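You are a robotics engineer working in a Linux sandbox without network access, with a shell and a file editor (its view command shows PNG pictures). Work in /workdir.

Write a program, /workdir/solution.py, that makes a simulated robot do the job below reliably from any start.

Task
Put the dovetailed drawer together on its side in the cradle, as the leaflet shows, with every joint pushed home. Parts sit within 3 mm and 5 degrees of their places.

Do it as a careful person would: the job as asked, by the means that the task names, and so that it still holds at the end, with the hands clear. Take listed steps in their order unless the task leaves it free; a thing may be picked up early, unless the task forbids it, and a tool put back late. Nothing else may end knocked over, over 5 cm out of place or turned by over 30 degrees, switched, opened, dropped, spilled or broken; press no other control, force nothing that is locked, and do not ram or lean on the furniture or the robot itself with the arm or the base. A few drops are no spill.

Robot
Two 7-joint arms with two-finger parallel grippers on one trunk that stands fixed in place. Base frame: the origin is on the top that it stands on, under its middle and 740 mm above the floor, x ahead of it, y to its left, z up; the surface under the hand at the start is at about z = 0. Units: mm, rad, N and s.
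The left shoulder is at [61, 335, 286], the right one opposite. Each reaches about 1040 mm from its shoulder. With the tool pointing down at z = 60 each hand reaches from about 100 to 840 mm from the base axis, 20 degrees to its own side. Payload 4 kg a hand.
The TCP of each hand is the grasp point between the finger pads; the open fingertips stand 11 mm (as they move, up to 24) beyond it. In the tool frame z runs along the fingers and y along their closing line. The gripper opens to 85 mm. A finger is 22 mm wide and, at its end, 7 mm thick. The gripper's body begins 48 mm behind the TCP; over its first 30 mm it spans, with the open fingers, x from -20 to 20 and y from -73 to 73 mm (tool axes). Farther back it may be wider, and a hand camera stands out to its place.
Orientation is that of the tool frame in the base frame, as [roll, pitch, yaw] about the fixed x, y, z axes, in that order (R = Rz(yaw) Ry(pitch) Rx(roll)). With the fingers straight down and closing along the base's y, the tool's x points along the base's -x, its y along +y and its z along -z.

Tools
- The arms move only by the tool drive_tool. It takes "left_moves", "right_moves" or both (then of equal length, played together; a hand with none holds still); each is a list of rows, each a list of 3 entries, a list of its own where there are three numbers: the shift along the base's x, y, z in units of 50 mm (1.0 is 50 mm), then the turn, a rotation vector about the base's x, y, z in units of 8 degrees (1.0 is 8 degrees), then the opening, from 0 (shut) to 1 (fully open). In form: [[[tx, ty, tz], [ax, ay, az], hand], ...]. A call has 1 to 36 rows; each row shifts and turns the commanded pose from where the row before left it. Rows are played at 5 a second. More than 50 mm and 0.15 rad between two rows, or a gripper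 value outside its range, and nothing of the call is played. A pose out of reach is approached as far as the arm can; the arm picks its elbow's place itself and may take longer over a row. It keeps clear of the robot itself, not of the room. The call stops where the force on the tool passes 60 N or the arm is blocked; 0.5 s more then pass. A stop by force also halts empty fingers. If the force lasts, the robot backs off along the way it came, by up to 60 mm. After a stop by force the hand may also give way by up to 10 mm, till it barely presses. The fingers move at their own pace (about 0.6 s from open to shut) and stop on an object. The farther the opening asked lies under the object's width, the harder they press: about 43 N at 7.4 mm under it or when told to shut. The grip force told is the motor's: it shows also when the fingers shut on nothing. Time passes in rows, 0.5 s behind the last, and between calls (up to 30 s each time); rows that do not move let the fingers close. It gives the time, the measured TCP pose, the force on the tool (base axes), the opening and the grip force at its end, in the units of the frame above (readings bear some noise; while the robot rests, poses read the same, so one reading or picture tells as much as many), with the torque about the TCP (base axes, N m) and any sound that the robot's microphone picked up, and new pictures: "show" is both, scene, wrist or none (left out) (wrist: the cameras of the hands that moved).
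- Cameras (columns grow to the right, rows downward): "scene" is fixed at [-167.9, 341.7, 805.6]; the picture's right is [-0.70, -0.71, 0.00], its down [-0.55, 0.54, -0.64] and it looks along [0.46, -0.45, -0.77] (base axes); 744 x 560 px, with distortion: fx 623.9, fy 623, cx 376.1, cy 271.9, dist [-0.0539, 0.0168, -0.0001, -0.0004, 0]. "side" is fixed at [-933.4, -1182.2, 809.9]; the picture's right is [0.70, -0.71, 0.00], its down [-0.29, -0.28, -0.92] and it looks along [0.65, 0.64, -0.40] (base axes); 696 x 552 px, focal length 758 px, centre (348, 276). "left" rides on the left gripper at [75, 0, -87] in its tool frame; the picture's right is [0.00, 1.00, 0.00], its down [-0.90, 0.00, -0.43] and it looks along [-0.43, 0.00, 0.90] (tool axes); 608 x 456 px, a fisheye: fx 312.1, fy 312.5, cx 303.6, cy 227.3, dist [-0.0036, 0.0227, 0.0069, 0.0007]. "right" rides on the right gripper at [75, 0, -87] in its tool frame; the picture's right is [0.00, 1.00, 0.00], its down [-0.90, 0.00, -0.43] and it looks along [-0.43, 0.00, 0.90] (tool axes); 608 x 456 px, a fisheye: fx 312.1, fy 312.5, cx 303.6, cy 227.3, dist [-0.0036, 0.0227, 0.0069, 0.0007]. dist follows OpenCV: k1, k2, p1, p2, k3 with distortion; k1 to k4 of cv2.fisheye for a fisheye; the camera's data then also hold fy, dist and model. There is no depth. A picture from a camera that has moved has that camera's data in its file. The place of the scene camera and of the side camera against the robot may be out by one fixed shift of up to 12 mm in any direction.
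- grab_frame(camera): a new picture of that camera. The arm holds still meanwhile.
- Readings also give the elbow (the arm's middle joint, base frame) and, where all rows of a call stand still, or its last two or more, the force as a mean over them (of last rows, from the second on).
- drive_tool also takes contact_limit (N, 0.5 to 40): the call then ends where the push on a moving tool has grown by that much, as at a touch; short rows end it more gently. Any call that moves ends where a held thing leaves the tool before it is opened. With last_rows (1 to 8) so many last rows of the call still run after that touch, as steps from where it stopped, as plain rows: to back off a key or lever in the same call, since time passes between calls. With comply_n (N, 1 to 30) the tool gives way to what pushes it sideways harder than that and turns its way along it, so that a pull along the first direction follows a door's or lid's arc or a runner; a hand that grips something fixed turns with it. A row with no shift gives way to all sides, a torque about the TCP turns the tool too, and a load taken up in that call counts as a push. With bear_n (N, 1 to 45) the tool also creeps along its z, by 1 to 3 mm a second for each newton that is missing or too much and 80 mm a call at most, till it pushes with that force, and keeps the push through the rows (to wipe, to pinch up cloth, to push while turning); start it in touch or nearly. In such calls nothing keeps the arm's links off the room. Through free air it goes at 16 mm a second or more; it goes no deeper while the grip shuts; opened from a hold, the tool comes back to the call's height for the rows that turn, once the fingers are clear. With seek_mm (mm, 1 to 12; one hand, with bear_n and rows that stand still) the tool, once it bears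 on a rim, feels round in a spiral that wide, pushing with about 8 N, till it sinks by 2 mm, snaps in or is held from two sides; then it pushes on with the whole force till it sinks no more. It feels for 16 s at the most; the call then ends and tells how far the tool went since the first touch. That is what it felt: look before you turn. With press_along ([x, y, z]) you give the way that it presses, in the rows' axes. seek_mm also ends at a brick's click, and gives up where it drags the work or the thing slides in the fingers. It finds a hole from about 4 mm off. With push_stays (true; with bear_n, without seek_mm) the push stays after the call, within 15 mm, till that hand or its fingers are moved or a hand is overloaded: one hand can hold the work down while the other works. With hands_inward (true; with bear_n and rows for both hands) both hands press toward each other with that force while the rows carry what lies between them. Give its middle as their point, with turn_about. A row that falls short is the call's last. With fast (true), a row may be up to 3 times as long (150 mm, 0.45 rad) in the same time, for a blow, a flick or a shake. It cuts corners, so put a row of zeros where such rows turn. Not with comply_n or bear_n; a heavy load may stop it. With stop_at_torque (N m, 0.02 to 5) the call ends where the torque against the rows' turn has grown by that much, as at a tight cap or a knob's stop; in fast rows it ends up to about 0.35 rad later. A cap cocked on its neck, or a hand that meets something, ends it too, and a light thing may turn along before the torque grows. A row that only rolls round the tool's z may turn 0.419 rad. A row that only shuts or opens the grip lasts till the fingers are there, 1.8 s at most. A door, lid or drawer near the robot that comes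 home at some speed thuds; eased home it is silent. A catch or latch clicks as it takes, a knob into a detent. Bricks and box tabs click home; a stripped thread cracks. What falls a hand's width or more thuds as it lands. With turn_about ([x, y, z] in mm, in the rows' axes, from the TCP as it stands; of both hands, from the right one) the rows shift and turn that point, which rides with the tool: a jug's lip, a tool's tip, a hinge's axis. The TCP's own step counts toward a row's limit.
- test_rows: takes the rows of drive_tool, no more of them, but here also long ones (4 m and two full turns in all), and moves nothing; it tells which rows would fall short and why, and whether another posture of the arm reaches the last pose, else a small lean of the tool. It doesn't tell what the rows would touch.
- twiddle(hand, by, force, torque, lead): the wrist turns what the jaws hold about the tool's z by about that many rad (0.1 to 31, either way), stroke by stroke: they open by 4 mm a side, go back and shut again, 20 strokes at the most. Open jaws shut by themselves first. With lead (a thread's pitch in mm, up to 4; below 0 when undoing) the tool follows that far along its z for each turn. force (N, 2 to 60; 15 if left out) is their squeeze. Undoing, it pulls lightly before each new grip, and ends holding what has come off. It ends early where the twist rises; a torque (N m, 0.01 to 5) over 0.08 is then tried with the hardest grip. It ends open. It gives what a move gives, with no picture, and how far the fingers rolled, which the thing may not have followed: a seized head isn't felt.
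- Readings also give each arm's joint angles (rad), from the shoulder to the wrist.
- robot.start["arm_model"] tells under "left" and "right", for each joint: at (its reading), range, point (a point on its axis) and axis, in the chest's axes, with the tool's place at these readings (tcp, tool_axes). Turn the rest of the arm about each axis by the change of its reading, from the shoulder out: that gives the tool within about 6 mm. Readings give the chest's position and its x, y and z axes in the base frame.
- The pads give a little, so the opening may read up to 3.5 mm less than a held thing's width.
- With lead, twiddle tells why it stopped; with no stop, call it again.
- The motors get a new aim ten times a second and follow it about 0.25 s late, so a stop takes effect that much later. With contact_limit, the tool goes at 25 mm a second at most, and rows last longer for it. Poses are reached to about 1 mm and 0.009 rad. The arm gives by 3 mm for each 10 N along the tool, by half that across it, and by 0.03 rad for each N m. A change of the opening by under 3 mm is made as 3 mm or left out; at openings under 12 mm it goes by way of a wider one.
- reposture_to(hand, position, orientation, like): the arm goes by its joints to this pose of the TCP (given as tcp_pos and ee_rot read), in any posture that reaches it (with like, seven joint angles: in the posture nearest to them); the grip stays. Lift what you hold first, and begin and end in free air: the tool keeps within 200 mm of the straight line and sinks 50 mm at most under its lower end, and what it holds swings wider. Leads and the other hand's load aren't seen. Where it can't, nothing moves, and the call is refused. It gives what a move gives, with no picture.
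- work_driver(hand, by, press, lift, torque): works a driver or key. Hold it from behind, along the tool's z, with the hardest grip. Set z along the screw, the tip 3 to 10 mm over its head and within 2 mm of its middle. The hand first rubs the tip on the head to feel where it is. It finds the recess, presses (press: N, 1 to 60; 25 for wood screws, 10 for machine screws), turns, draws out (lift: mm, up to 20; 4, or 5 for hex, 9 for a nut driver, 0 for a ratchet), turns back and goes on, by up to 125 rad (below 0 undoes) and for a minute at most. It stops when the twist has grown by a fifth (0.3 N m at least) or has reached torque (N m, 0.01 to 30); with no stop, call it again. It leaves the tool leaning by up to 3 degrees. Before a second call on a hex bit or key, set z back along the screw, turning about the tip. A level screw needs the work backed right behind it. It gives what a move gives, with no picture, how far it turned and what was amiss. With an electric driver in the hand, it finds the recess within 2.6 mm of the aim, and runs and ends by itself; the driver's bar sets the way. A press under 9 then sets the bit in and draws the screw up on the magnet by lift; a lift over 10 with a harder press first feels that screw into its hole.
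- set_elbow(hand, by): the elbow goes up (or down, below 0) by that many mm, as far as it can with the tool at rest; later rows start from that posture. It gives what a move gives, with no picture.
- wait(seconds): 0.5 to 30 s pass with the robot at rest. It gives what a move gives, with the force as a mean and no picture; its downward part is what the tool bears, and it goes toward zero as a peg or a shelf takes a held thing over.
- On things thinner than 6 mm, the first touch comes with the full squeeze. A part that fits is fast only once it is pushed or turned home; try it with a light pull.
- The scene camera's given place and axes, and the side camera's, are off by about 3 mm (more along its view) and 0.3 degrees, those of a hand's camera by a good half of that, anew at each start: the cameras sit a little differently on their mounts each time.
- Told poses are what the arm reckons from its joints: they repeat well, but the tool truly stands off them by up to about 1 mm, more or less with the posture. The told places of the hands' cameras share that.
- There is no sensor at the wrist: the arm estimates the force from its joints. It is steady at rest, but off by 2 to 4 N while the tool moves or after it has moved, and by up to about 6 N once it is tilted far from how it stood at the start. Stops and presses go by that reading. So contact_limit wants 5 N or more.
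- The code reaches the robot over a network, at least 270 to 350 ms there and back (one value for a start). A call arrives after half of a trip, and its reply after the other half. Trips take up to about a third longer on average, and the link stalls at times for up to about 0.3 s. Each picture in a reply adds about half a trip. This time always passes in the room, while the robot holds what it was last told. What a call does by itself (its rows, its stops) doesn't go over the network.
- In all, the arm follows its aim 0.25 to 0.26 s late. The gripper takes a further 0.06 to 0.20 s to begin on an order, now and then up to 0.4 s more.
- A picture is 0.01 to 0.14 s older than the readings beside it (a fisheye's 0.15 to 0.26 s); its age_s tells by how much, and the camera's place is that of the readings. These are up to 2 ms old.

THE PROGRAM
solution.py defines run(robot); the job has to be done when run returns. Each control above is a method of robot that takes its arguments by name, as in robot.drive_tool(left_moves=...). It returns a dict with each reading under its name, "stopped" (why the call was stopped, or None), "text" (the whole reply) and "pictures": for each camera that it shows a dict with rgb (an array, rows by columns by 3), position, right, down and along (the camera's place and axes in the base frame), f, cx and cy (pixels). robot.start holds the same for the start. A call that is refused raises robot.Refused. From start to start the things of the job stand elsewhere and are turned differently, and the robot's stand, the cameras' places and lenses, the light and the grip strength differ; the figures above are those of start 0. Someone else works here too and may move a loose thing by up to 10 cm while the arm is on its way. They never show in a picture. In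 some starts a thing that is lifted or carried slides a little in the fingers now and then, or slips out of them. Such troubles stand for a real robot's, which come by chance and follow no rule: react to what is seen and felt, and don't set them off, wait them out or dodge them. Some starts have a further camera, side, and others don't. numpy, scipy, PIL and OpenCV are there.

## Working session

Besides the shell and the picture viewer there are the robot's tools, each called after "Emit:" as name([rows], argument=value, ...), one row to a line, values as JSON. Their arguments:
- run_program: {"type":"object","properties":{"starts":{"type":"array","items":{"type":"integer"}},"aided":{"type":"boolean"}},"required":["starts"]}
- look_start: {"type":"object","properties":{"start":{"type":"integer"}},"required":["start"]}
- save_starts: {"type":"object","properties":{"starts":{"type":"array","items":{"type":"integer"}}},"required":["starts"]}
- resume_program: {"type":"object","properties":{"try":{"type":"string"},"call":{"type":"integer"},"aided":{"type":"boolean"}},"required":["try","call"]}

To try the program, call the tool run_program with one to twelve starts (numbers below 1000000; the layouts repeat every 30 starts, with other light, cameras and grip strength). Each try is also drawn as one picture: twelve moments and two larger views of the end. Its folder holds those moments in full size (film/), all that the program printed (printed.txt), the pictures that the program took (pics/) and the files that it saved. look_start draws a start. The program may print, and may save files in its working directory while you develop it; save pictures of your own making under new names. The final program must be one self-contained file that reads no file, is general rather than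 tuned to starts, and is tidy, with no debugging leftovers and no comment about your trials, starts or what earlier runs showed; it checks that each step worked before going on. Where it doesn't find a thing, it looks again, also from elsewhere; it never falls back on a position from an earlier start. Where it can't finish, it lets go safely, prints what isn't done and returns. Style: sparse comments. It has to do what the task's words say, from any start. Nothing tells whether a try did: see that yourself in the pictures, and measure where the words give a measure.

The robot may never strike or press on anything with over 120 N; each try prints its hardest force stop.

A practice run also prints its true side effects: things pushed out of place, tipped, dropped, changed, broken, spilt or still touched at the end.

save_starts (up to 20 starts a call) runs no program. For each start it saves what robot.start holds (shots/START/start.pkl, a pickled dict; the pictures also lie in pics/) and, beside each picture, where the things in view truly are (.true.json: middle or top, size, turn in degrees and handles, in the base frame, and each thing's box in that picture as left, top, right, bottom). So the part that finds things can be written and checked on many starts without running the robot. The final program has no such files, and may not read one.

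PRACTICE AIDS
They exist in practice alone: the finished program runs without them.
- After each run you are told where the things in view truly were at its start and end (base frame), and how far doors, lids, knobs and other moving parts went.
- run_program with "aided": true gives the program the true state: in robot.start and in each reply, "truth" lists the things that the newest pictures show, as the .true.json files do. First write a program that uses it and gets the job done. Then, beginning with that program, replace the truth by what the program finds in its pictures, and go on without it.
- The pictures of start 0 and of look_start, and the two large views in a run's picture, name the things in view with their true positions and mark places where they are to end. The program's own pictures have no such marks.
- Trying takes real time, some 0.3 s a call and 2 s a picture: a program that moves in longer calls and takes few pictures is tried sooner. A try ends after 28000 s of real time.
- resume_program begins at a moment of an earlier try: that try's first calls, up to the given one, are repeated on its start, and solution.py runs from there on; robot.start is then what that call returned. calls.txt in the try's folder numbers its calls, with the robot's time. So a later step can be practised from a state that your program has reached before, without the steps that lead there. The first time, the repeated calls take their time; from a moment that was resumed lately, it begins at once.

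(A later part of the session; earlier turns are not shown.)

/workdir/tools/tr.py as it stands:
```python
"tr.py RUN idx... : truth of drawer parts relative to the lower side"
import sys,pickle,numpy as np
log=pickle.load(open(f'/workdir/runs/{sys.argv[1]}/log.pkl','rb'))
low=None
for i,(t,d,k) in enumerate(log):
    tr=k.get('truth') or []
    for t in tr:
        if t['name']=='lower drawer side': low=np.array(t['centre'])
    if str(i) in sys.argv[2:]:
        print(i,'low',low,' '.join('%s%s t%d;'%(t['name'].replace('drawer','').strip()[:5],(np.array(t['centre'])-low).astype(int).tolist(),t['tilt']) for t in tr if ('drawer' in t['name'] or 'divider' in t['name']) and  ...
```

Emit:
run_program(starts=[92,94,103,105,114,120], aided=true)

```text
start 92: the program ran to its end; ended at 891 s after 270 calls; force stops 0; side effects: none; picture: runs/026_start92/film.png
truly, at the start (base frame, mm): drawer front middle [139.0, 143.0, 60.0], turned -131.0 degrees; drawer back middle [428.0, 287.0, 68.0], turned 9.0 degrees; drawer bottom middle [252.0, -154.0, 60.0], turned 9.0 degrees; divider middle [330.0, 271.0, 60.0], turned 9.0 degrees; divider middle [379.0, 279.0, 60.0], turned 9.0 degrees; upper drawer side middle [290.0, -347.0, 10.0], turned 93.0 degrees; carton leaflet middle [631.0, 355.0, 133.0], turned 90.0 degrees; lower drawer side middle [320.0, 20.0, 15.0], turned -90.0 degrees; slim diamond middle [470.0, 375.0, 10.0], turned -83.0 degrees; slim diamond middle [470.0, 470.0, 10.0], turned -99.0 degrees; slim diamond middle [375.0, 422.0, 10.0], turned -86.0 degrees; panel block middle [252.0, -157.0, 15.0], turned -81.0 degrees; slotted block middle [354.0, 275.0, 15.0], turned 9.0 degrees; drawer leaflet middle [604.0, -215.0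, 133.0], turned -92.0 degrees; slim diamond middle [280.0, 375.0, 10.0], turned -96.0 degrees; slim diamond middle [280.0, 470.0, 10.0], turned -82.0 degrees
truly, at the end (base frame, mm): drawer front middle [320.0, 119.0, 69.0], turned -90.0 degrees; drawer back middle [319.0, -69.0, 69.0], turned -90.0 degrees; drawer bottom middle [339.0, 20.0, 69.0], turned -90.0 degrees; divider middle [313.0, -8.0, 69.0], turned 90.0 degrees; divider middle [313.0, 48.0, 69.0], turned 90.0 degrees; upper drawer side middle [320.0, 20.0, 123.0], turned -90.0 degrees; slim diamond middle [280.0, 470.0, 10.0], turned -82.0 degrees; slim diamond middle [280.0, 375.0, 10.0], turned -96.0 degrees; slim diamond middle [375.0, 422.0, 10.0], turned -86.0 degrees; slim diamond middle [470.0, 470.0, 10.0], turned -99.0 degrees; slotted block middle [354.0, 275.0, 15.0], turned 9.0 degrees; slim diamond middle [470.0, 375.0, 10.0], turned -83.0 degrees; ten-sided frame middle [335.0, 650.0, 12.0], turned -90.0 degrees; board rest middle [301.0, -292.0, 7.0], turned -124.0 degrees
Setback: the left hand was stopped on its way: out of reach.
Setback: the upper side slipped out of the fingers.
fitted [1, 1, 1, 1, 1, 1] calls 270 views 77

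start 94: the program ran to its end; ended at 701 s after 222 calls; force stops 0; side effects: none; picture: runs/026_start94/film.png
truly, at the start (base frame, mm): drawer front middle [178.0, 190.0, 60.0], turned -143.0 degrees; drawer back middle [439.0, 97.0, 68.0], turned -12.0 degrees; drawer bottom middle [408.0, -249.0, 60.0], turned 13.0 degrees; divider middle [341.0, 117.0, 60.0], turned -12.0 degrees; divider middle [390.0, 107.0, 60.0], turned -12.0 degrees; upper drawer side middle [281.0, -467.0, 6.0], turned 171.0 degrees; drawer leaflet middle [630.0, -275.0, 133.0], turned -90.0 degrees; slotted block middle [366.0, 112.0, 15.0], turned -12.0 degrees; slim diamond middle [470.0, 275.0, 10.0], turned -83.0 degrees; panel block middle [408.0, -251.0, 15.0], turned -77.0 degrees; slim diamond middle [375.0, 322.0, 10.0], turned -86.0 degrees; carton leaflet middle [631.0, 255.0, 133.0], turned 90.0 degrees; slim diamond middle [280.0, 275.0, 10.0], turned -96.0 degrees; slim diamond middle [470.0, 370.0, 10.0], turned -99.0 degrees; board rest middle [370.0, -375.0, 7.0], turned -90.0 degrees; slim diamond middle [280.0, 370.0, 10.0], turned -82.0 degrees
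truly, at the end (base frame, mm): drawer front middle [320.0, 19.0, 69.0], turned -90.0 degrees; drawer back middle [320.0, -169.0, 69.0], turned -90.0 degrees; drawer bottom middle [339.0, -79.0, 69.0], turned 90.0 degrees; divider middle [314.0, -52.0, 69.0], turned -90.0 degrees; divider middle [313.0, -108.0, 69.0], turned -90.0 degrees; upper drawer side middle [320.0, -79.0, 123.0], turned -90.0 degrees; slim diamond middle [280.0, 370.0, 10.0], turned -82.0 degrees; ten-sided frame middle [335.0, 550.0, 12.0], turned -90.0 degrees; slim diamond middle [375.0, 322.0, 10.0], turned -86.0 degrees; board rest middle [370.0, -375.0, 7.0], turned -90.0 degrees; slim diamond middle [280.0, 275.0, 10.0], turned -96.0 degrees; slim diamond middle [470.0, 370.0, 10.0], turned -99.0 degrees; slim diamond middle [470.0, 275.0, 10.0], turned -83.0 degrees
fitted [1, 1, 1, 1, 1, 1] calls 222 views 53

start 103: the program ran to its end; ended at 696 s after 161 calls; force stops 0; side effects: dovetail front is still touched; picture: runs/026_start103/film.png
truly, at the start (base frame, mm): drawer front middle [474.0, -68.0, 15.0], turned -72.0 degrees; drawer back middle [374.0, 145.0, 68.0], turned 25.0 degrees; drawer bottom middle [282.0, -236.0, 60.0], turned -6.0 degrees; divider middle [283.0, 103.0, 60.0], turned 25.0 degrees; divider middle [329.0, 124.0, 60.0], turned 25.0 degrees; upper drawer side middle [390.0, -462.0, 9.0], turned -82.0 degrees; drawer leaflet middle [612.0, -293.0, 133.0], turned -84.0 degrees; board rest middle [370.0, -375.0, 7.0], turned -90.0 degrees; slotted block middle [306.0, 113.0, 15.0], turned 25.0 degrees; lower drawer side middle [320.0, -80.0, 15.0], turned -90.0 degrees; panel block middle [282.0, -239.0, 15.0], turned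 -96.0 degrees; slim diamond middle [280.0, 275.0, 10.0], turned -96.0 degrees; slim diamond middle [470.0, 275.0, 10.0], turned -83.0 degrees; slim diamond middle [375.0, 322.0, 10.0], turned -86.0 degrees; carton leaflet middle [631.0, 255.0, 133.0], turned 90.0 degrees
truly, at the end (base frame, mm): drawer front middle [474.0, -65.0, 560.0], turned -72.0 degrees; drawer back middle [374.0, 145.0, 68.0], turned 25.0 degrees; drawer bottom middle [282.0, -236.0, 60.0], turned -6.0 degrees; divider middle [283.0, 103.0, 60.0], turned 25.0 degrees; divider middle [329.0, 124.0, 60.0], turned 25.0 degrees; upper drawer side middle [390.0, -462.0, 9.0], turned -82.0 degrees; slim diamond middle [280.0, 370.0, 10.0], turned -82.0 degrees; ten-sided frame middle [335.0, 550.0, 12.0], turned -90.0 degrees; slim diamond middle [375.0, 322.0, 10.0], turned -86.0 degrees; slim diamond middle [280.0, 275.0, 10.0], turned -96.0 degrees; slim diamond middle [470.0, 370.0, 10.0], turned -99.0 degrees; slim diamond middle [470.0, 275.0, 10.0], turned -83.0 degrees
Setback: the fingers missed the front.
Setback: the fingers missed the front.
Setback: the front lies otherwise than was thought.
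Setback: the place for the front is out of reach.
Setback: the place for the front is out of reach.
Setback: the place for the front is out of reach.
Setback: the place for the front is out of reach.
Setback: the place for the front is out of reach.
Setback: the place for the front is out of reach.
fitted [0, 0, 0, 0, 0, 0] calls 161 views 47

start 105: the program ran to its end; ended at 1208 s after 339 calls; force stops 0; side effects: none; picture: runs/026_start105/film.png
truly, at the start (base frame, mm): drawer front middle [179.0, -68.0, 15.0], turned -88.0 degrees; drawer back middle [347.0, 141.0, 68.0], turned -30.0 degrees; drawer bottom middle [321.0, -186.0, 60.0], turned 6.0 degrees; divider middle [260.0, 190.0, 60.0], turned -30.0 degrees; divider middle [304.0, 165.0, 60.0], turned -30.0 degrees; upper drawer side middle [404.0, -409.0, 14.0], turned -123.0 degrees; carton leaflet middle [631.0, 305.0, 133.0], turned 90.0 degrees; slim diamond middle [470.0, 325.0, 10.0], turned -83.0 degrees; drawer leaflet middle [633.0, -171.0, 133.0], turned -88.0 degrees; slim diamond middle [375.0, 372.0, 10.0], turned -86.0 degrees; panel block middle [321.0, -189.0, 15.0], turned -84.0 degrees; slotted block middle [282.0, 178.0, 15.0], turned -30.0 degrees; slim diamond middle [470.0, 420.0, 10.0], turned -99.0 degrees; slim diamond middle [280.0, 325.0, 10.0], turned -96.0 degrees; board rest middle [329.0, -344.0, 7.0], turned -106.0 degrees; lower drawer side middle [320.0, -30.0, 15.0], turned -90.0 degrees
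truly, at the end (base frame, mm): drawer front middle [320.0, 68.0, 69.0], turned -90.0 degrees; drawer back middle [320.0, -120.0, 69.0], turned -90.0 degrees; drawer bottom middle [339.0, -31.0, 69.0], turned -90.0 degrees; divider middle [313.0, -58.0, 69.0], turned -90.0 degrees; divider middle [314.0, -2.0, 69.0], turned -90.0 degrees; upper drawer side middle [320.0, -30.0, 123.0], turned -90.0 degrees; slim diamond middle [280.0, 420.0, 10.0], turned -82.0 degrees; slim diamond middle [375.0, 372.0, 10.0], turned -86.0 degrees; slim diamond middle [280.0, 325.0, 10.0], turned -96.0 degrees; ten-sided frame middle [335.0, 600.0, 12.0], turned -90.0 degrees; slim diamond middle [470.0, 420.0, 10.0], turned -99.0 degrees; board rest middle [329.0, -344.0, 7.0], turned -107.0 degrees; slim diamond middle [470.0, 325.0, 10.0], turned -83.0 degrees; slotted block middle [280.0, 179.0, 15.0], turned -29.0 degrees
Setback: the fingers missed the front.
Setback: the fingers missed the front.
Setback: the fingers missed the front.
Setback: the right hand was stopped on its way: out of reach.
The back leans; setting it upright.
fitted [1, 1, 1, 1, 1, 1] calls 339 views 100

start 114: the program ran to its end; ended at 506 s after 100 calls; force stops 0; side effects: none; picture: runs/026_start114/film.png
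truly, at the start (base frame, mm): drawer front middle [226.0, 173.0, 28.0], turned -138.0 degrees; drawer back middle [422.0, 209.0, 68.0], turned -5.0 degrees; drawer bottom middle [401.0, -194.0, 60.0], turned 19.0 degrees; divider middle [322.0, 218.0, 60.0], turned -5.0 degrees; divider middle [372.0, 213.0, 60.0], turned -5.0 degrees; upper drawer side middle [434.0, -375.0, 18.0], turned 47.0 degrees; drawer leaflet middle [637.0, -141.0, 133.0], turned -90.0 degrees; panel block middle [402.0, -196.0, 15.0], turned -71.0 degrees; slotted block middle [347.0, 215.0, 15.0], turned -5.0 degrees; lower drawer side middle [320.0, -30.0, 15.0], turned -90.0 degrees; slim diamond middle [470.0, 325.0, 10.0], turned -83.0 degrees; carton leaflet middle [631.0, 305.0, 133.0], turned 90.0 degrees; board rest middle [370.0, -325.0, 7.0], turned -90.0 degrees; slim diamond middle [375.0, 372.0, 10.0], turned -86.0 degrees; slim diamond middle [280.0, 325.0, 10.0], turned -96.0 degrees; slim diamond middle [470.0, 420.0, 10.0], turned -99.0 degrees
truly, at the end (base frame, mm): drawer front middle [181.0, -12.0, 28.0], turned -30.0 degrees; drawer back middle [422.0, 209.0, 68.0], turned -5.0 degrees; drawer bottom middle [401.0, -194.0, 60.0], turned 19.0 degrees; divider middle [322.0, 218.0, 60.0], turned -5.0 degrees; divider middle [372.0, 213.0, 60.0], turned -5.0 degrees; upper drawer side middle [434.0, -375.0, 18.0], turned 47.0 degrees; lower drawer side middle [320.0, -30.0, 15.0], turned -90.0 degrees; panel block middle [402.0, -196.0, 15.0], turned -71.0 degrees; board rest middle [370.0, -325.0, 7.0], turned -90.0 degrees; slotted block middle [347.0, 215.0, 15.0], turned -5.0 degrees; slim diamond middle [280.0, 325.0, 10.0], turned -96.0 degrees
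Setback: the front lies otherwise than was thought.
Setback: the front lies otherwise than was thought.
Setback: the front isn't where it was seen.
Setback: the front lies otherwise than was thought.
Setback: the front lies otherwise than was thought.
Setback: the front lies otherwise than was thought.
Setback: the front lies otherwise than was thought.
Setback: the front lies otherwise than was thought.
Setback: the front lies otherwise than was thought.
fitted [0, 0, 0, 0, 0, 0] calls 100 views 42

start 120: the program ran to its end; ended at 586 s after 186 calls; force stops 0; side effects: none; picture: runs/026_start120/film.png
truly, at the start (base frame, mm): drawer front middle [370.0, 121.0, 60.0], turned 49.0 degrees; drawer back middle [241.0, 146.0, 68.0], turned 3.0 degrees; drawer bottom middle [256.0, -271.0, 60.0], turned 20.0 degrees; divider middle [141.0, 141.0, 60.0], turned 3.0 degrees; divider middle [191.0, 143.0, 60.0], turned 3.0 degrees; upper drawer side middle [172.0, -435.0, 6.0], turned 102.0 degrees; drawer leaflet middle [533.0, -220.0, 133.0], turned -97.0 degrees; carton leaflet middle [531.0, 255.0, 133.0], turned 90.0 degrees; panel block middle [256.0, -273.0, 15.0], turned -70.0 degrees; slim diamond middle [370.0, 275.0, 10.0], turned -83.0 degrees; lower drawer side middle [220.0, -80.0, 15.0], turned -90.0 degrees; slotted block middle [166.0, 142.0, 15.0], turned 3.0 degrees; board rest middle [270.0, -375.0, 7.0], turned -90.0 degrees; slim diamond middle [275.0, 322.0, 10.0], turned -86.0 degrees; slim diamond middle [180.0, 275.0, 10.0], turned -96.0 degrees; slim diamond middle [370.0, 370.0, 10.0], turned -99.0 degrees
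truly, at the end (base frame, mm): drawer front middle [219.0, 18.0, 69.0], turned -90.0 degrees; drawer back middle [219.0, -170.0, 69.0], turned -90.0 degrees; drawer bottom middle [238.0, -81.0, 69.0], turned 90.0 degrees; divider middle [213.0, -108.0, 69.0], turned 90.0 degrees; divider middle [213.0, -53.0, 69.0], turned 90.0 degrees; upper drawer side middle [219.0, -81.0, 123.0], turned -90.0 degrees; slim diamond middle [370.0, 370.0, 10.0], turned -99.0 degrees; ten-sided frame middle [235.0, 550.0, 12.0], turned -90.0 degrees; slim diamond middle [275.0, 322.0, 10.0], turned -86.0 degrees; slim diamond middle [180.0, 370.0, 10.0], turned -82.0 degrees; board rest middle [270.0, -375.0, 7.0], turned -90.0 degrees; slim diamond middle [370.0, 275.0, 10.0], turned -83.0 degrees; slim diamond middle [180.0, 275.0, 10.0], turned -96.0 degrees; carton leaflet middle [531.0, 255.0, 133.0], turned 90.0 degrees; panel block middle [256.0, -273.0, 15.0], turned -71.0 degrees; parquetry leaflet middle [539.0, 710.0, 133.0], turned -90.0 degrees
fitted [1, 1, 1, 1, 1, 1] calls 186 views 53
```

```bash
cd /workdir; for s in 103 105; do echo == $s; grep -E 'accept front|plan|SETB|approach front|grip|STOP|REFUS|down' runs/026_start$s/notes.txt | grep -v 'approach' | cut -c1-175 | head -24; done; echo == 114;  grep -E 'accept front|plan|SETB|down|slip' runs/026_start114/notes.txt | cut -c1-150 | head -22; echo; grep -E -B3 'SETB' runs/026_start92/notes.txt | cut -c1-250; grep -h touch runs/026*/notes.txt | cut -c1-90
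```

```text
== 103
#18 v9 accept front ok=True fit=q0.71 c0.58 m0.59 n2174 pose=[475.47 -75.47 20.23 | -887 1328 -431]
#35 v17 accept front ok=True fit=q0.70 c0.58 m0.58 n2159 pose=[475.68 -75.19 20.84 | -887 1325 -431]
#35 v17 plan front hand=left span=50.42 direct=False start=[475.68 -75.19 21.93 | -1 7 314] end=[166.00 -64.00 24.24 | -3 7 838]
#37 v18 accept front ok=True fit=q0.83 c0.66 m0.79 n575 pose=[476.03 -74.29 22.91 | -882 1323 -439]
#38 v19 accept front ok=True fit=q0.82 c0.73 m0.82 n1139 pose=[475.88 -74.36 23.18 | -884 1322 -440]
#41 v19 grip front width=44.60 squeeze=33.90 force=[ 0.4 -0.1  2.7]
#43 v19 SETBACK the fingers missed the front 
#69 v30 accept front ok=True fit=q0.72 c0.55 m0.57 n2245 pose=[475.48 -72.49 20.23 | -890 1324 -438]
#69 v30 plan front hand=left span=50.59 direct=False start=[475.47 -72.49 21.90 | -1 7 312] end=[166.00 -64.00 24.71 | -3 7 835]
#73 v31 accept front ok=True fit=q0.84 c0.72 m0.84 n576 pose=[475.59 -71.39 23.16 | -885 1322 -442]
#74 v32 accept front ok=True fit=q0.82 c0.75 m0.82 n1140 pose=[475.60 -71.39 23.12 | -885 1322 -442]
#77 v32 grip front width=44.60 squeeze=33.30 force=[ 0.7 -0.8  3.1]
#79 v32 SETBACK the fingers missed the front 
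#105 v43 accept front ok=True fit=q0.75 c0.58 m0.62 n2077 pose=[475.34 -70.30 21.15 | -882 1328 -436]
#105 v43 plan front hand=right span=12.00 direct=False start=[427.98 -70.73 33.32 | -859 -126 291] end=[144.65 200.00 46.29 | -0 0 -0]
#107 v44 accept front ok=True fit=q0.75 c0.70 m0.75 n212 pose=[475.06 -69.47 22.43 | -459 -1582 916]
#107 v44 SETBACK the front lies otherwise than was thought 
#108 v44 plan front hand=right span=12.00 direct=False start=[499.57 -46.71 34.43 | -774 -620 510] end=[195.33 200.00 29.12 | -1571 0 2721]
#110 v45 accept front ok=True fit=q0.83 c0.56 m0.66 n225 pose=[475.36 -70.42 21.56 | -459 -1586 919]
#111 v46 accept front ok=True fit=q0.80 c0.66 m0.75 n438 pose=[475.06 -70.27 21.86 | -463 -1586 918]
#114 v46 grip front width=11.90 squeeze=33.50 force=[-2.8  0.4 -2.4]
#118 v46 REFUSED it found no way there; nothing moved 
#120 v46 REFUSED it found no way there; nothing moved 
#122 v46 REFUSED it found no way there; nothing moved 
== 105
#19 v9 accept front ok=True fit=q0.81 c0.67 m0.78 n1759 pose=[178.22 -76.68 20.48 | -654 -1473 713]
#19 v9 plan front hand=right span=50.65 direct=False start=[178.22 -76.68 21.87 | -0 4 39] end=[166.00 56.00 24.36 | 2 4 -1008]
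#23 v10 accept front ok=True fit=q0.80 c0.53 m0.61 n576 pose=[179.05 -75.68 22.87 | -655 -1472 716]
#24 v11 accept front ok=True fit=q0.80 c0.60 m0.68 n1143 pose=[179.07 -75.69 22.83 | -656 -1471 717]
#27 v11 grip front width=44.00 squeeze=31.30 force=[ 0.1 -1.3  0.9]
#29 v11 SETBACK the fingers missed the front 
#51 v22 accept front ok=True fit=q0.81 c0.61 m0.70 n2154 pose=[178.75 -74.76 21.28 | -663 -1468 709]
#51 v22 plan front hand=right span=50.75 direct=False start=[178.75 -74.76 21.86 | -0 5 29] end=[166.00 56.00 23.57 | 3 5 -1018]
#52 v23 accept front ok=True fit=q0.79 c0.55 m0.62 n576 pose=[178.83 -74.55 22.03 | -667 -1470 711]
#53 v24 accept front ok=True fit=q0.79 c0.61 m0.69 n1143 pose=[178.65 -74.57 22.37 | -670 -1471 712]
#56 v24 grip front width=44.80 squeeze=32.00 force=[-0.3 -1.7  3.3]
#58 v24 SETBACK the fingers missed the front 
#80 v35 accept front ok=True fit=q0.79 c0.57 m0.65 n2311 pose=[178.57 -73.53 20.96 | -668 -1469 712]
#80 v35 plan front hand=right span=50.88 direct=False start=[178.57 -73.53 21.82 | -0 2 29] end=[166.00 56.00 23.88 | 1 2 -1018]
#81 v36 accept front ok=True fit=q0.81 c0.56 m0.65 n576 pose=[179.01 -72.72 22.62 | -662 -1471 711]
#82 v37 accept front ok=True fit=q0.80 c0.62 m0.71 n1143 pose=[178.90 -72.73 23.04 | -661 -1469 710]
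#85 v37 grip front width=44.80 squeeze=32.30 force=[-1.5 -0.7  4.2]
#87 v37 SETBACK the fingers missed the front 
#109 v48 accept front ok=True fit=q0.82 c0.59 m0.69 n2106 pose=[178.40 -71.37 22.15 | -669 -1459 699]
#109 v48 plan front hand=right span=12.00 direct=False start=[208.50 -56.82 33.58 | -876 1 19] end=[205.12 29.82 46.29 | 0 0 -1047]
#111 v49 accept front ok=True fit=q0.85 c0.91 m0.85 n284 pose=[178.69 -68.72 23.61 | -655 -1475 675]
#112 v50 accept front ok=True fit=q0.89 c0.91 m0.89 n418 pose=[178.76 -69.02 23.34 | -655 -1473 675]
#115 v50 grip front width=12.00 squeeze=32.20 force=[-0.8 -1.5  3.4]
#122 v51 down front off=[0.65 -0.24 0.47 | 6 4 -1] f=[-0.5 -1.   2.4]
== 114
#19 v9 accept front ok=True fit=q0.81 c0.79 m0.81 n1483 pose=[218.96 166.38 28.18 | -1722 773 1723]
#36 v17 accept front ok=True fit=q0.73 c0.80 m0.73 n1827 pose=[219.08 166.57 28.30 | -657 -1470 -668]
#36 v17 plan front hand=right span=12.00 direct=False start=[198.99 189.16 46.59 | 6 -3 -848] end=[174.88 34.18 46.29 | 0 0 -1047]
#40 v18 accept front ok=True fit=q0.73 c0.72 m0.73 n228 pose=[218.56 166.30 27.95 | 662 1467 -657]
#40 v18 SETBACK the front lies otherwise than was thought 
#41 v18 plan front hand=right span=12.00 direct=False start=[248.65 132.36 44.34 | 334 736 -798] end=[175.78 88.21 104.70 | -206 -767 -496]
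#44 v19 accept front ok=True fit=q0.84 c0.75 m0.84 n224 pose=[219.22 166.30 28.02 | -660 -1468 -659]
#44 v19 SETBACK the front lies otherwise than was thought 
#45 v19 plan front hand=right span=12.00 direct=False start=[199.14 188.90 46.31 | -0 0 -844] end=[174.88 34.18 46.29 | 0 0 -1047]
#48 v20 accept front ok=True fit=q0.73 c0.71 m0.73 n228 pose=[218.63 166.40 28.07 | -662 -1468 -661]
#49 v21 accept front ok=False fit=q0.41 c0.42 m0.24 n446 pose=[218.63 166.40 28.06 | -662 -1468 -661]
#49 v21 SETBACK the front isn't where it was seen 
#69 v32 accept front ok=True fit=q0.90 c0.58 m0.74 n2216 pose=[153.64 151.90 21.88 | -1102 -1130 154]
#69 v32 plan front hand=left span=12.00 direct=False start=[139.21 182.36 34.13 | -756 526 -744] end=[174.88 -42.18 47.31 | -137 237 1041]
#71 v33 accept front ok=True fit=q0.86 c0.59 m0.72 n333 pose=[153.78 155.27 23.12 | -130 1719 -1177]
#71 v33 SETBACK the front lies otherwise than was thought 
#72 v33 plan front hand=left span=12.00 direct=False start=[139.98 185.56 36.49 | -720 548 -750] end=[174.88 -42.18 47.31 | -137 237 1041]
#73 v34 accept front ok=True fit=q0.93 c0.57 m0.76 n381 pose=[154.13 152.98 22.32 | 1704 136 1280]
#73 v34 SETBACK the front lies otherwise than was thought 
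#74 v34 plan front hand=left span=12.00 direct=False start=[138.85 182.87 34.97 | -713 496 -736] end=[174.88 -42.18 47.31 | -137 237 1041]
#75 v35 accept front ok=True fit=q0.85 c0.53 m0.65 n333 pose=[154.47 154.94 22.48 | -1051 -1162 87]
#75 v35 SETBACK the front lies otherwise than was thought 

#171 v46 approach upper side off=[-0.00 -0.17 -0.30 | -1 2 -0]
#174 v46 grip upper side width=56.00 squeeze=41.90 force=[-1.3 -0.2  0.9]
#179 v46 STOP out of reach f=[-1.5 -0.5 -0.3]
#179 v46 SETBACK the left hand was stopped on its way: out of reach 
--
#204 v54 sight upper side fit=q0.76 n1905 x=([-0.79 0.41 -1.39 | 3 2 -5] [-0.38 -0.07 0.05 | -1 -3 2])
#206 v55 slip upper side firm=q0.24 n239 x=[  1.97   0.14 -12.24] best=q0.72 n249 bx=[  6.62   0.31 -11.08] moved=True
#206 v55 sight upper side fit=q0.82 n285 x=([-0.23 -0.06 -0.28 | -0 -0 1] [-0.27 -0.05 -0.34 | 1 6 -2])
#208 v55 SETBACK the upper side slipped out of the fingers 
#264 v80 touch first divider slid=0.24 f=[-2.3  0.4  0.7] stop=True
#291 v87 touch second divider slid=-0.15 f=[-0.3  1.5 -0.8] stop=True
#116 v33 touch first divider slid=-0.33 f=[-0.7 -2.6  1.9] stop=True
#141 v40 touch second divider slid=-0.35 f=[-0.5 -0.8  1.6] stop=True
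#130 v33 touch first divider slid=3.32 f=[-0.8 -0.4  0.6] stop=True
#156 v40 touch second divider slid=-1.13 f=[-0.8 -1.4  2.3] stop=True
#142 v33 touch first divider slid=-0.53 f=[0.2 1.3 4.1] stop=True
#171 v40 touch second divider slid=3.47 f=[0.6 1.2 3.1] stop=True
```

```bash
cd /workdir; grep -E '^#(16[0-9]|17[0-9]|18[0-9]|19[0-9]) ' runs/026_start92/notes.txt | grep -v -E 'accept|approach|review' | cut -c1-170; grep -B7 -A3 'STOP out' runs/026_start105/notes.txt | cut -c1-170; sed -n '175,181p' runs/026_start92/calls.txt; python tools/tr.py 026_start92 55 56 57 58 66 67 68 69
```

```text
#161 v42 land  tries=2
#161 v42 lined second divider miss=[0.45 0.06 7.20 | -2 -1 -2]
#162 v42 sink second divider to=-2 miss=[0.44 -0.19 -0.90 | -1 -1 -3] f=[-1.8 -0.2  3.4] stop=False
#163 v42 press second divider miss=[0.63 -0.34 -1.00 | -2 -3 -3] force=[-3.3  0.2 10.3]
#164 v42 relax second divider miss=[0.73 -0.44 -0.90 | -2 -3 -3] force=[-2.6 -0.3  3.4]
#166 v42 travel left extra=0 swing=False t=550.50
#167 v43 travel left extra=0 swing=False t=553.60
#168 v44 plan upper side hand=left span=56.00 direct=True start=[287.40 -294.97 27.40 | 6 -53 1634] end=[320.19 -35.26 138.99 | 3 -8 -1568]
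#169 v44 travel left extra=0 swing=True t=565.20
#174 v46 grip upper side width=56.00 squeeze=41.90 force=[-1.3 -0.2  0.9]
#179 v46 STOP out of reach f=[-1.5 -0.5 -0.3]
#179 v46 SETBACK the left hand was stopped on its way: out of reach 
#180 v46 STOP out of reach f=[-1.1 -0.9 -1.5]
#181 v46 travel left extra=0 swing=True t=590.10
#182 v47 slip upper side firm=q0.79 n190 x=[ 0.32 -0.39  5.93] best=q0.79 n190 bx=[ 0.32 -0.39  5.93] moved=False
#184 v47 down upper side off=[-0.60 -0.01 1.21 | 1 2 0] f=[-2.8  0.  -1.2]
#188 v47 travel left extra=0 swing=True t=607.80
#189 v48 travel left extra=0 swing=False t=609.50
#190 v49 plan upper side hand=left span=56.00 direct=True start=[166.00 -16.00 20.87 | 0 0 1047] end=[320.05 18.74 138.83 | 3 -8 -1568]
#191 v49 travel left extra=0 swing=True t=619.60
#196 v51 grip upper side width=56.00 squeeze=41.30 force=[-1.1 -0.1 -1.1]
#199 v51 travel left extra=0 swing=True t=643.20
#128 v53 approach front off=[0.11 -0.05 0.03 | -1 -1 2]
#131 v53 grip front width=12.00 squeeze=32.40 force=[-2.2 -1.2  0.9]
#134 v53 REFUSED it found no way there; nothing moved 
#136 v53 travel right extra=45 swing=True t=658.70
#137 v54 slip front firm=q0.61 n159 x=[ 0.71 -0.71  1.83] best=q0.61 n159 bx=[ 0.71 -0.71  1.83] moved=False
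#139 v54 down front off=[-0.04 -0.42 1.54 | -2 1 3] f=[-1.6 -0.1  0.7]
#141 v54 plan front hand=left span=12.00 direct=True start=[190.00 104.00 108.99 | 0 0 2618] end=[318.65 58.36 118.05 | -0 1 -1]
#144 v54 STOP out of reach f=[-1.7  0.2 -2.8]
#144 v54 SETBACK the right hand was stopped on its way: out of reach 
#144 v54 plan front hand=left span=12.00 direct=True start=[190.00 104.00 108.99 | 0 0 2618] end=[318.65 58.36 118.05 | -0 1 -1]
#145 v54 travel right extra=0 swing=True t=682.80
175 576.8 s drive_tool
176 578.3 s drive_tool
177 579.7 s drive_tool
178 581.4 s drive_tool
179 582.5 s drive_tool
180 583.9 s drive_tool
181 590.1 s reposture_to
55 low [319.  20.  15.] front[1, 99, 54] t0; back[0, -89, 54] t0; botto[19, 0, 54] t0; divid[-6, -28, 54] t0; divid[-6, 28, 54] t0; upper[-1, 0, 119] t0;
56 low [319.  20.  15.] front[1, 99, 54] t0; back[0, -89, 54] t0; botto[20, 0, 54] t0; divid[-6, -28, 54] t0; divid[-6, 28, 54] t0; upper[-101, 42, -9] t0;
57 low [319.  20.  15.] front[1, 99, 54] t0; back[0, -89, 54] t0; botto[20, 0, 54] t0; divid[-6, -28, 54] t0; divid[-6, 28, 54] t0; upper[-101, 42, -9] t0;
58 low [319.  20.  15.] front[1, 99, 54] t0; back[0, -89, 54] t0; botto[20, 0, 54] t0; divid[-6, -28, 54] t0; divid[-6, 28, 54] t0; upper[-101, 42, -9] t0;
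66 low [319.  20.  15.] front[1, 99, 54] t0; back[0, -89, 54] t0; botto[20, 0, 54] t0; divid[-6, -28, 54] t0; divid[-6, 28, 54] t0; upper[-101, 42, -9] t0;
67 low [319.  20.  15.] front[1, 99, 54] t0; back[0, -89, 54] t0; botto[20, 0, 54] t0; divid[-6, -28, 54] t0; divid[-6, 28, 54] t0; upper[-101, 42, -9] t0;
68 low [319.  20.  15.] front[1, 99, 54] t0; back[0, -89, 54] t0; botto[20, 0, 54] t0; divid[-6, -28, 54] t0; divid[-6, 28, 54] t0; upper[-101, 42, -9] t0;
69 low [319.  20.  15.] front[1, 99, 54] t0; back[0, -89, 54] t0; botto[20, 0, 54] t0; divid[-6, -28, 54] t0; divid[-6, 28, 54] t0; upper[-101, 42, -9] t0;
```

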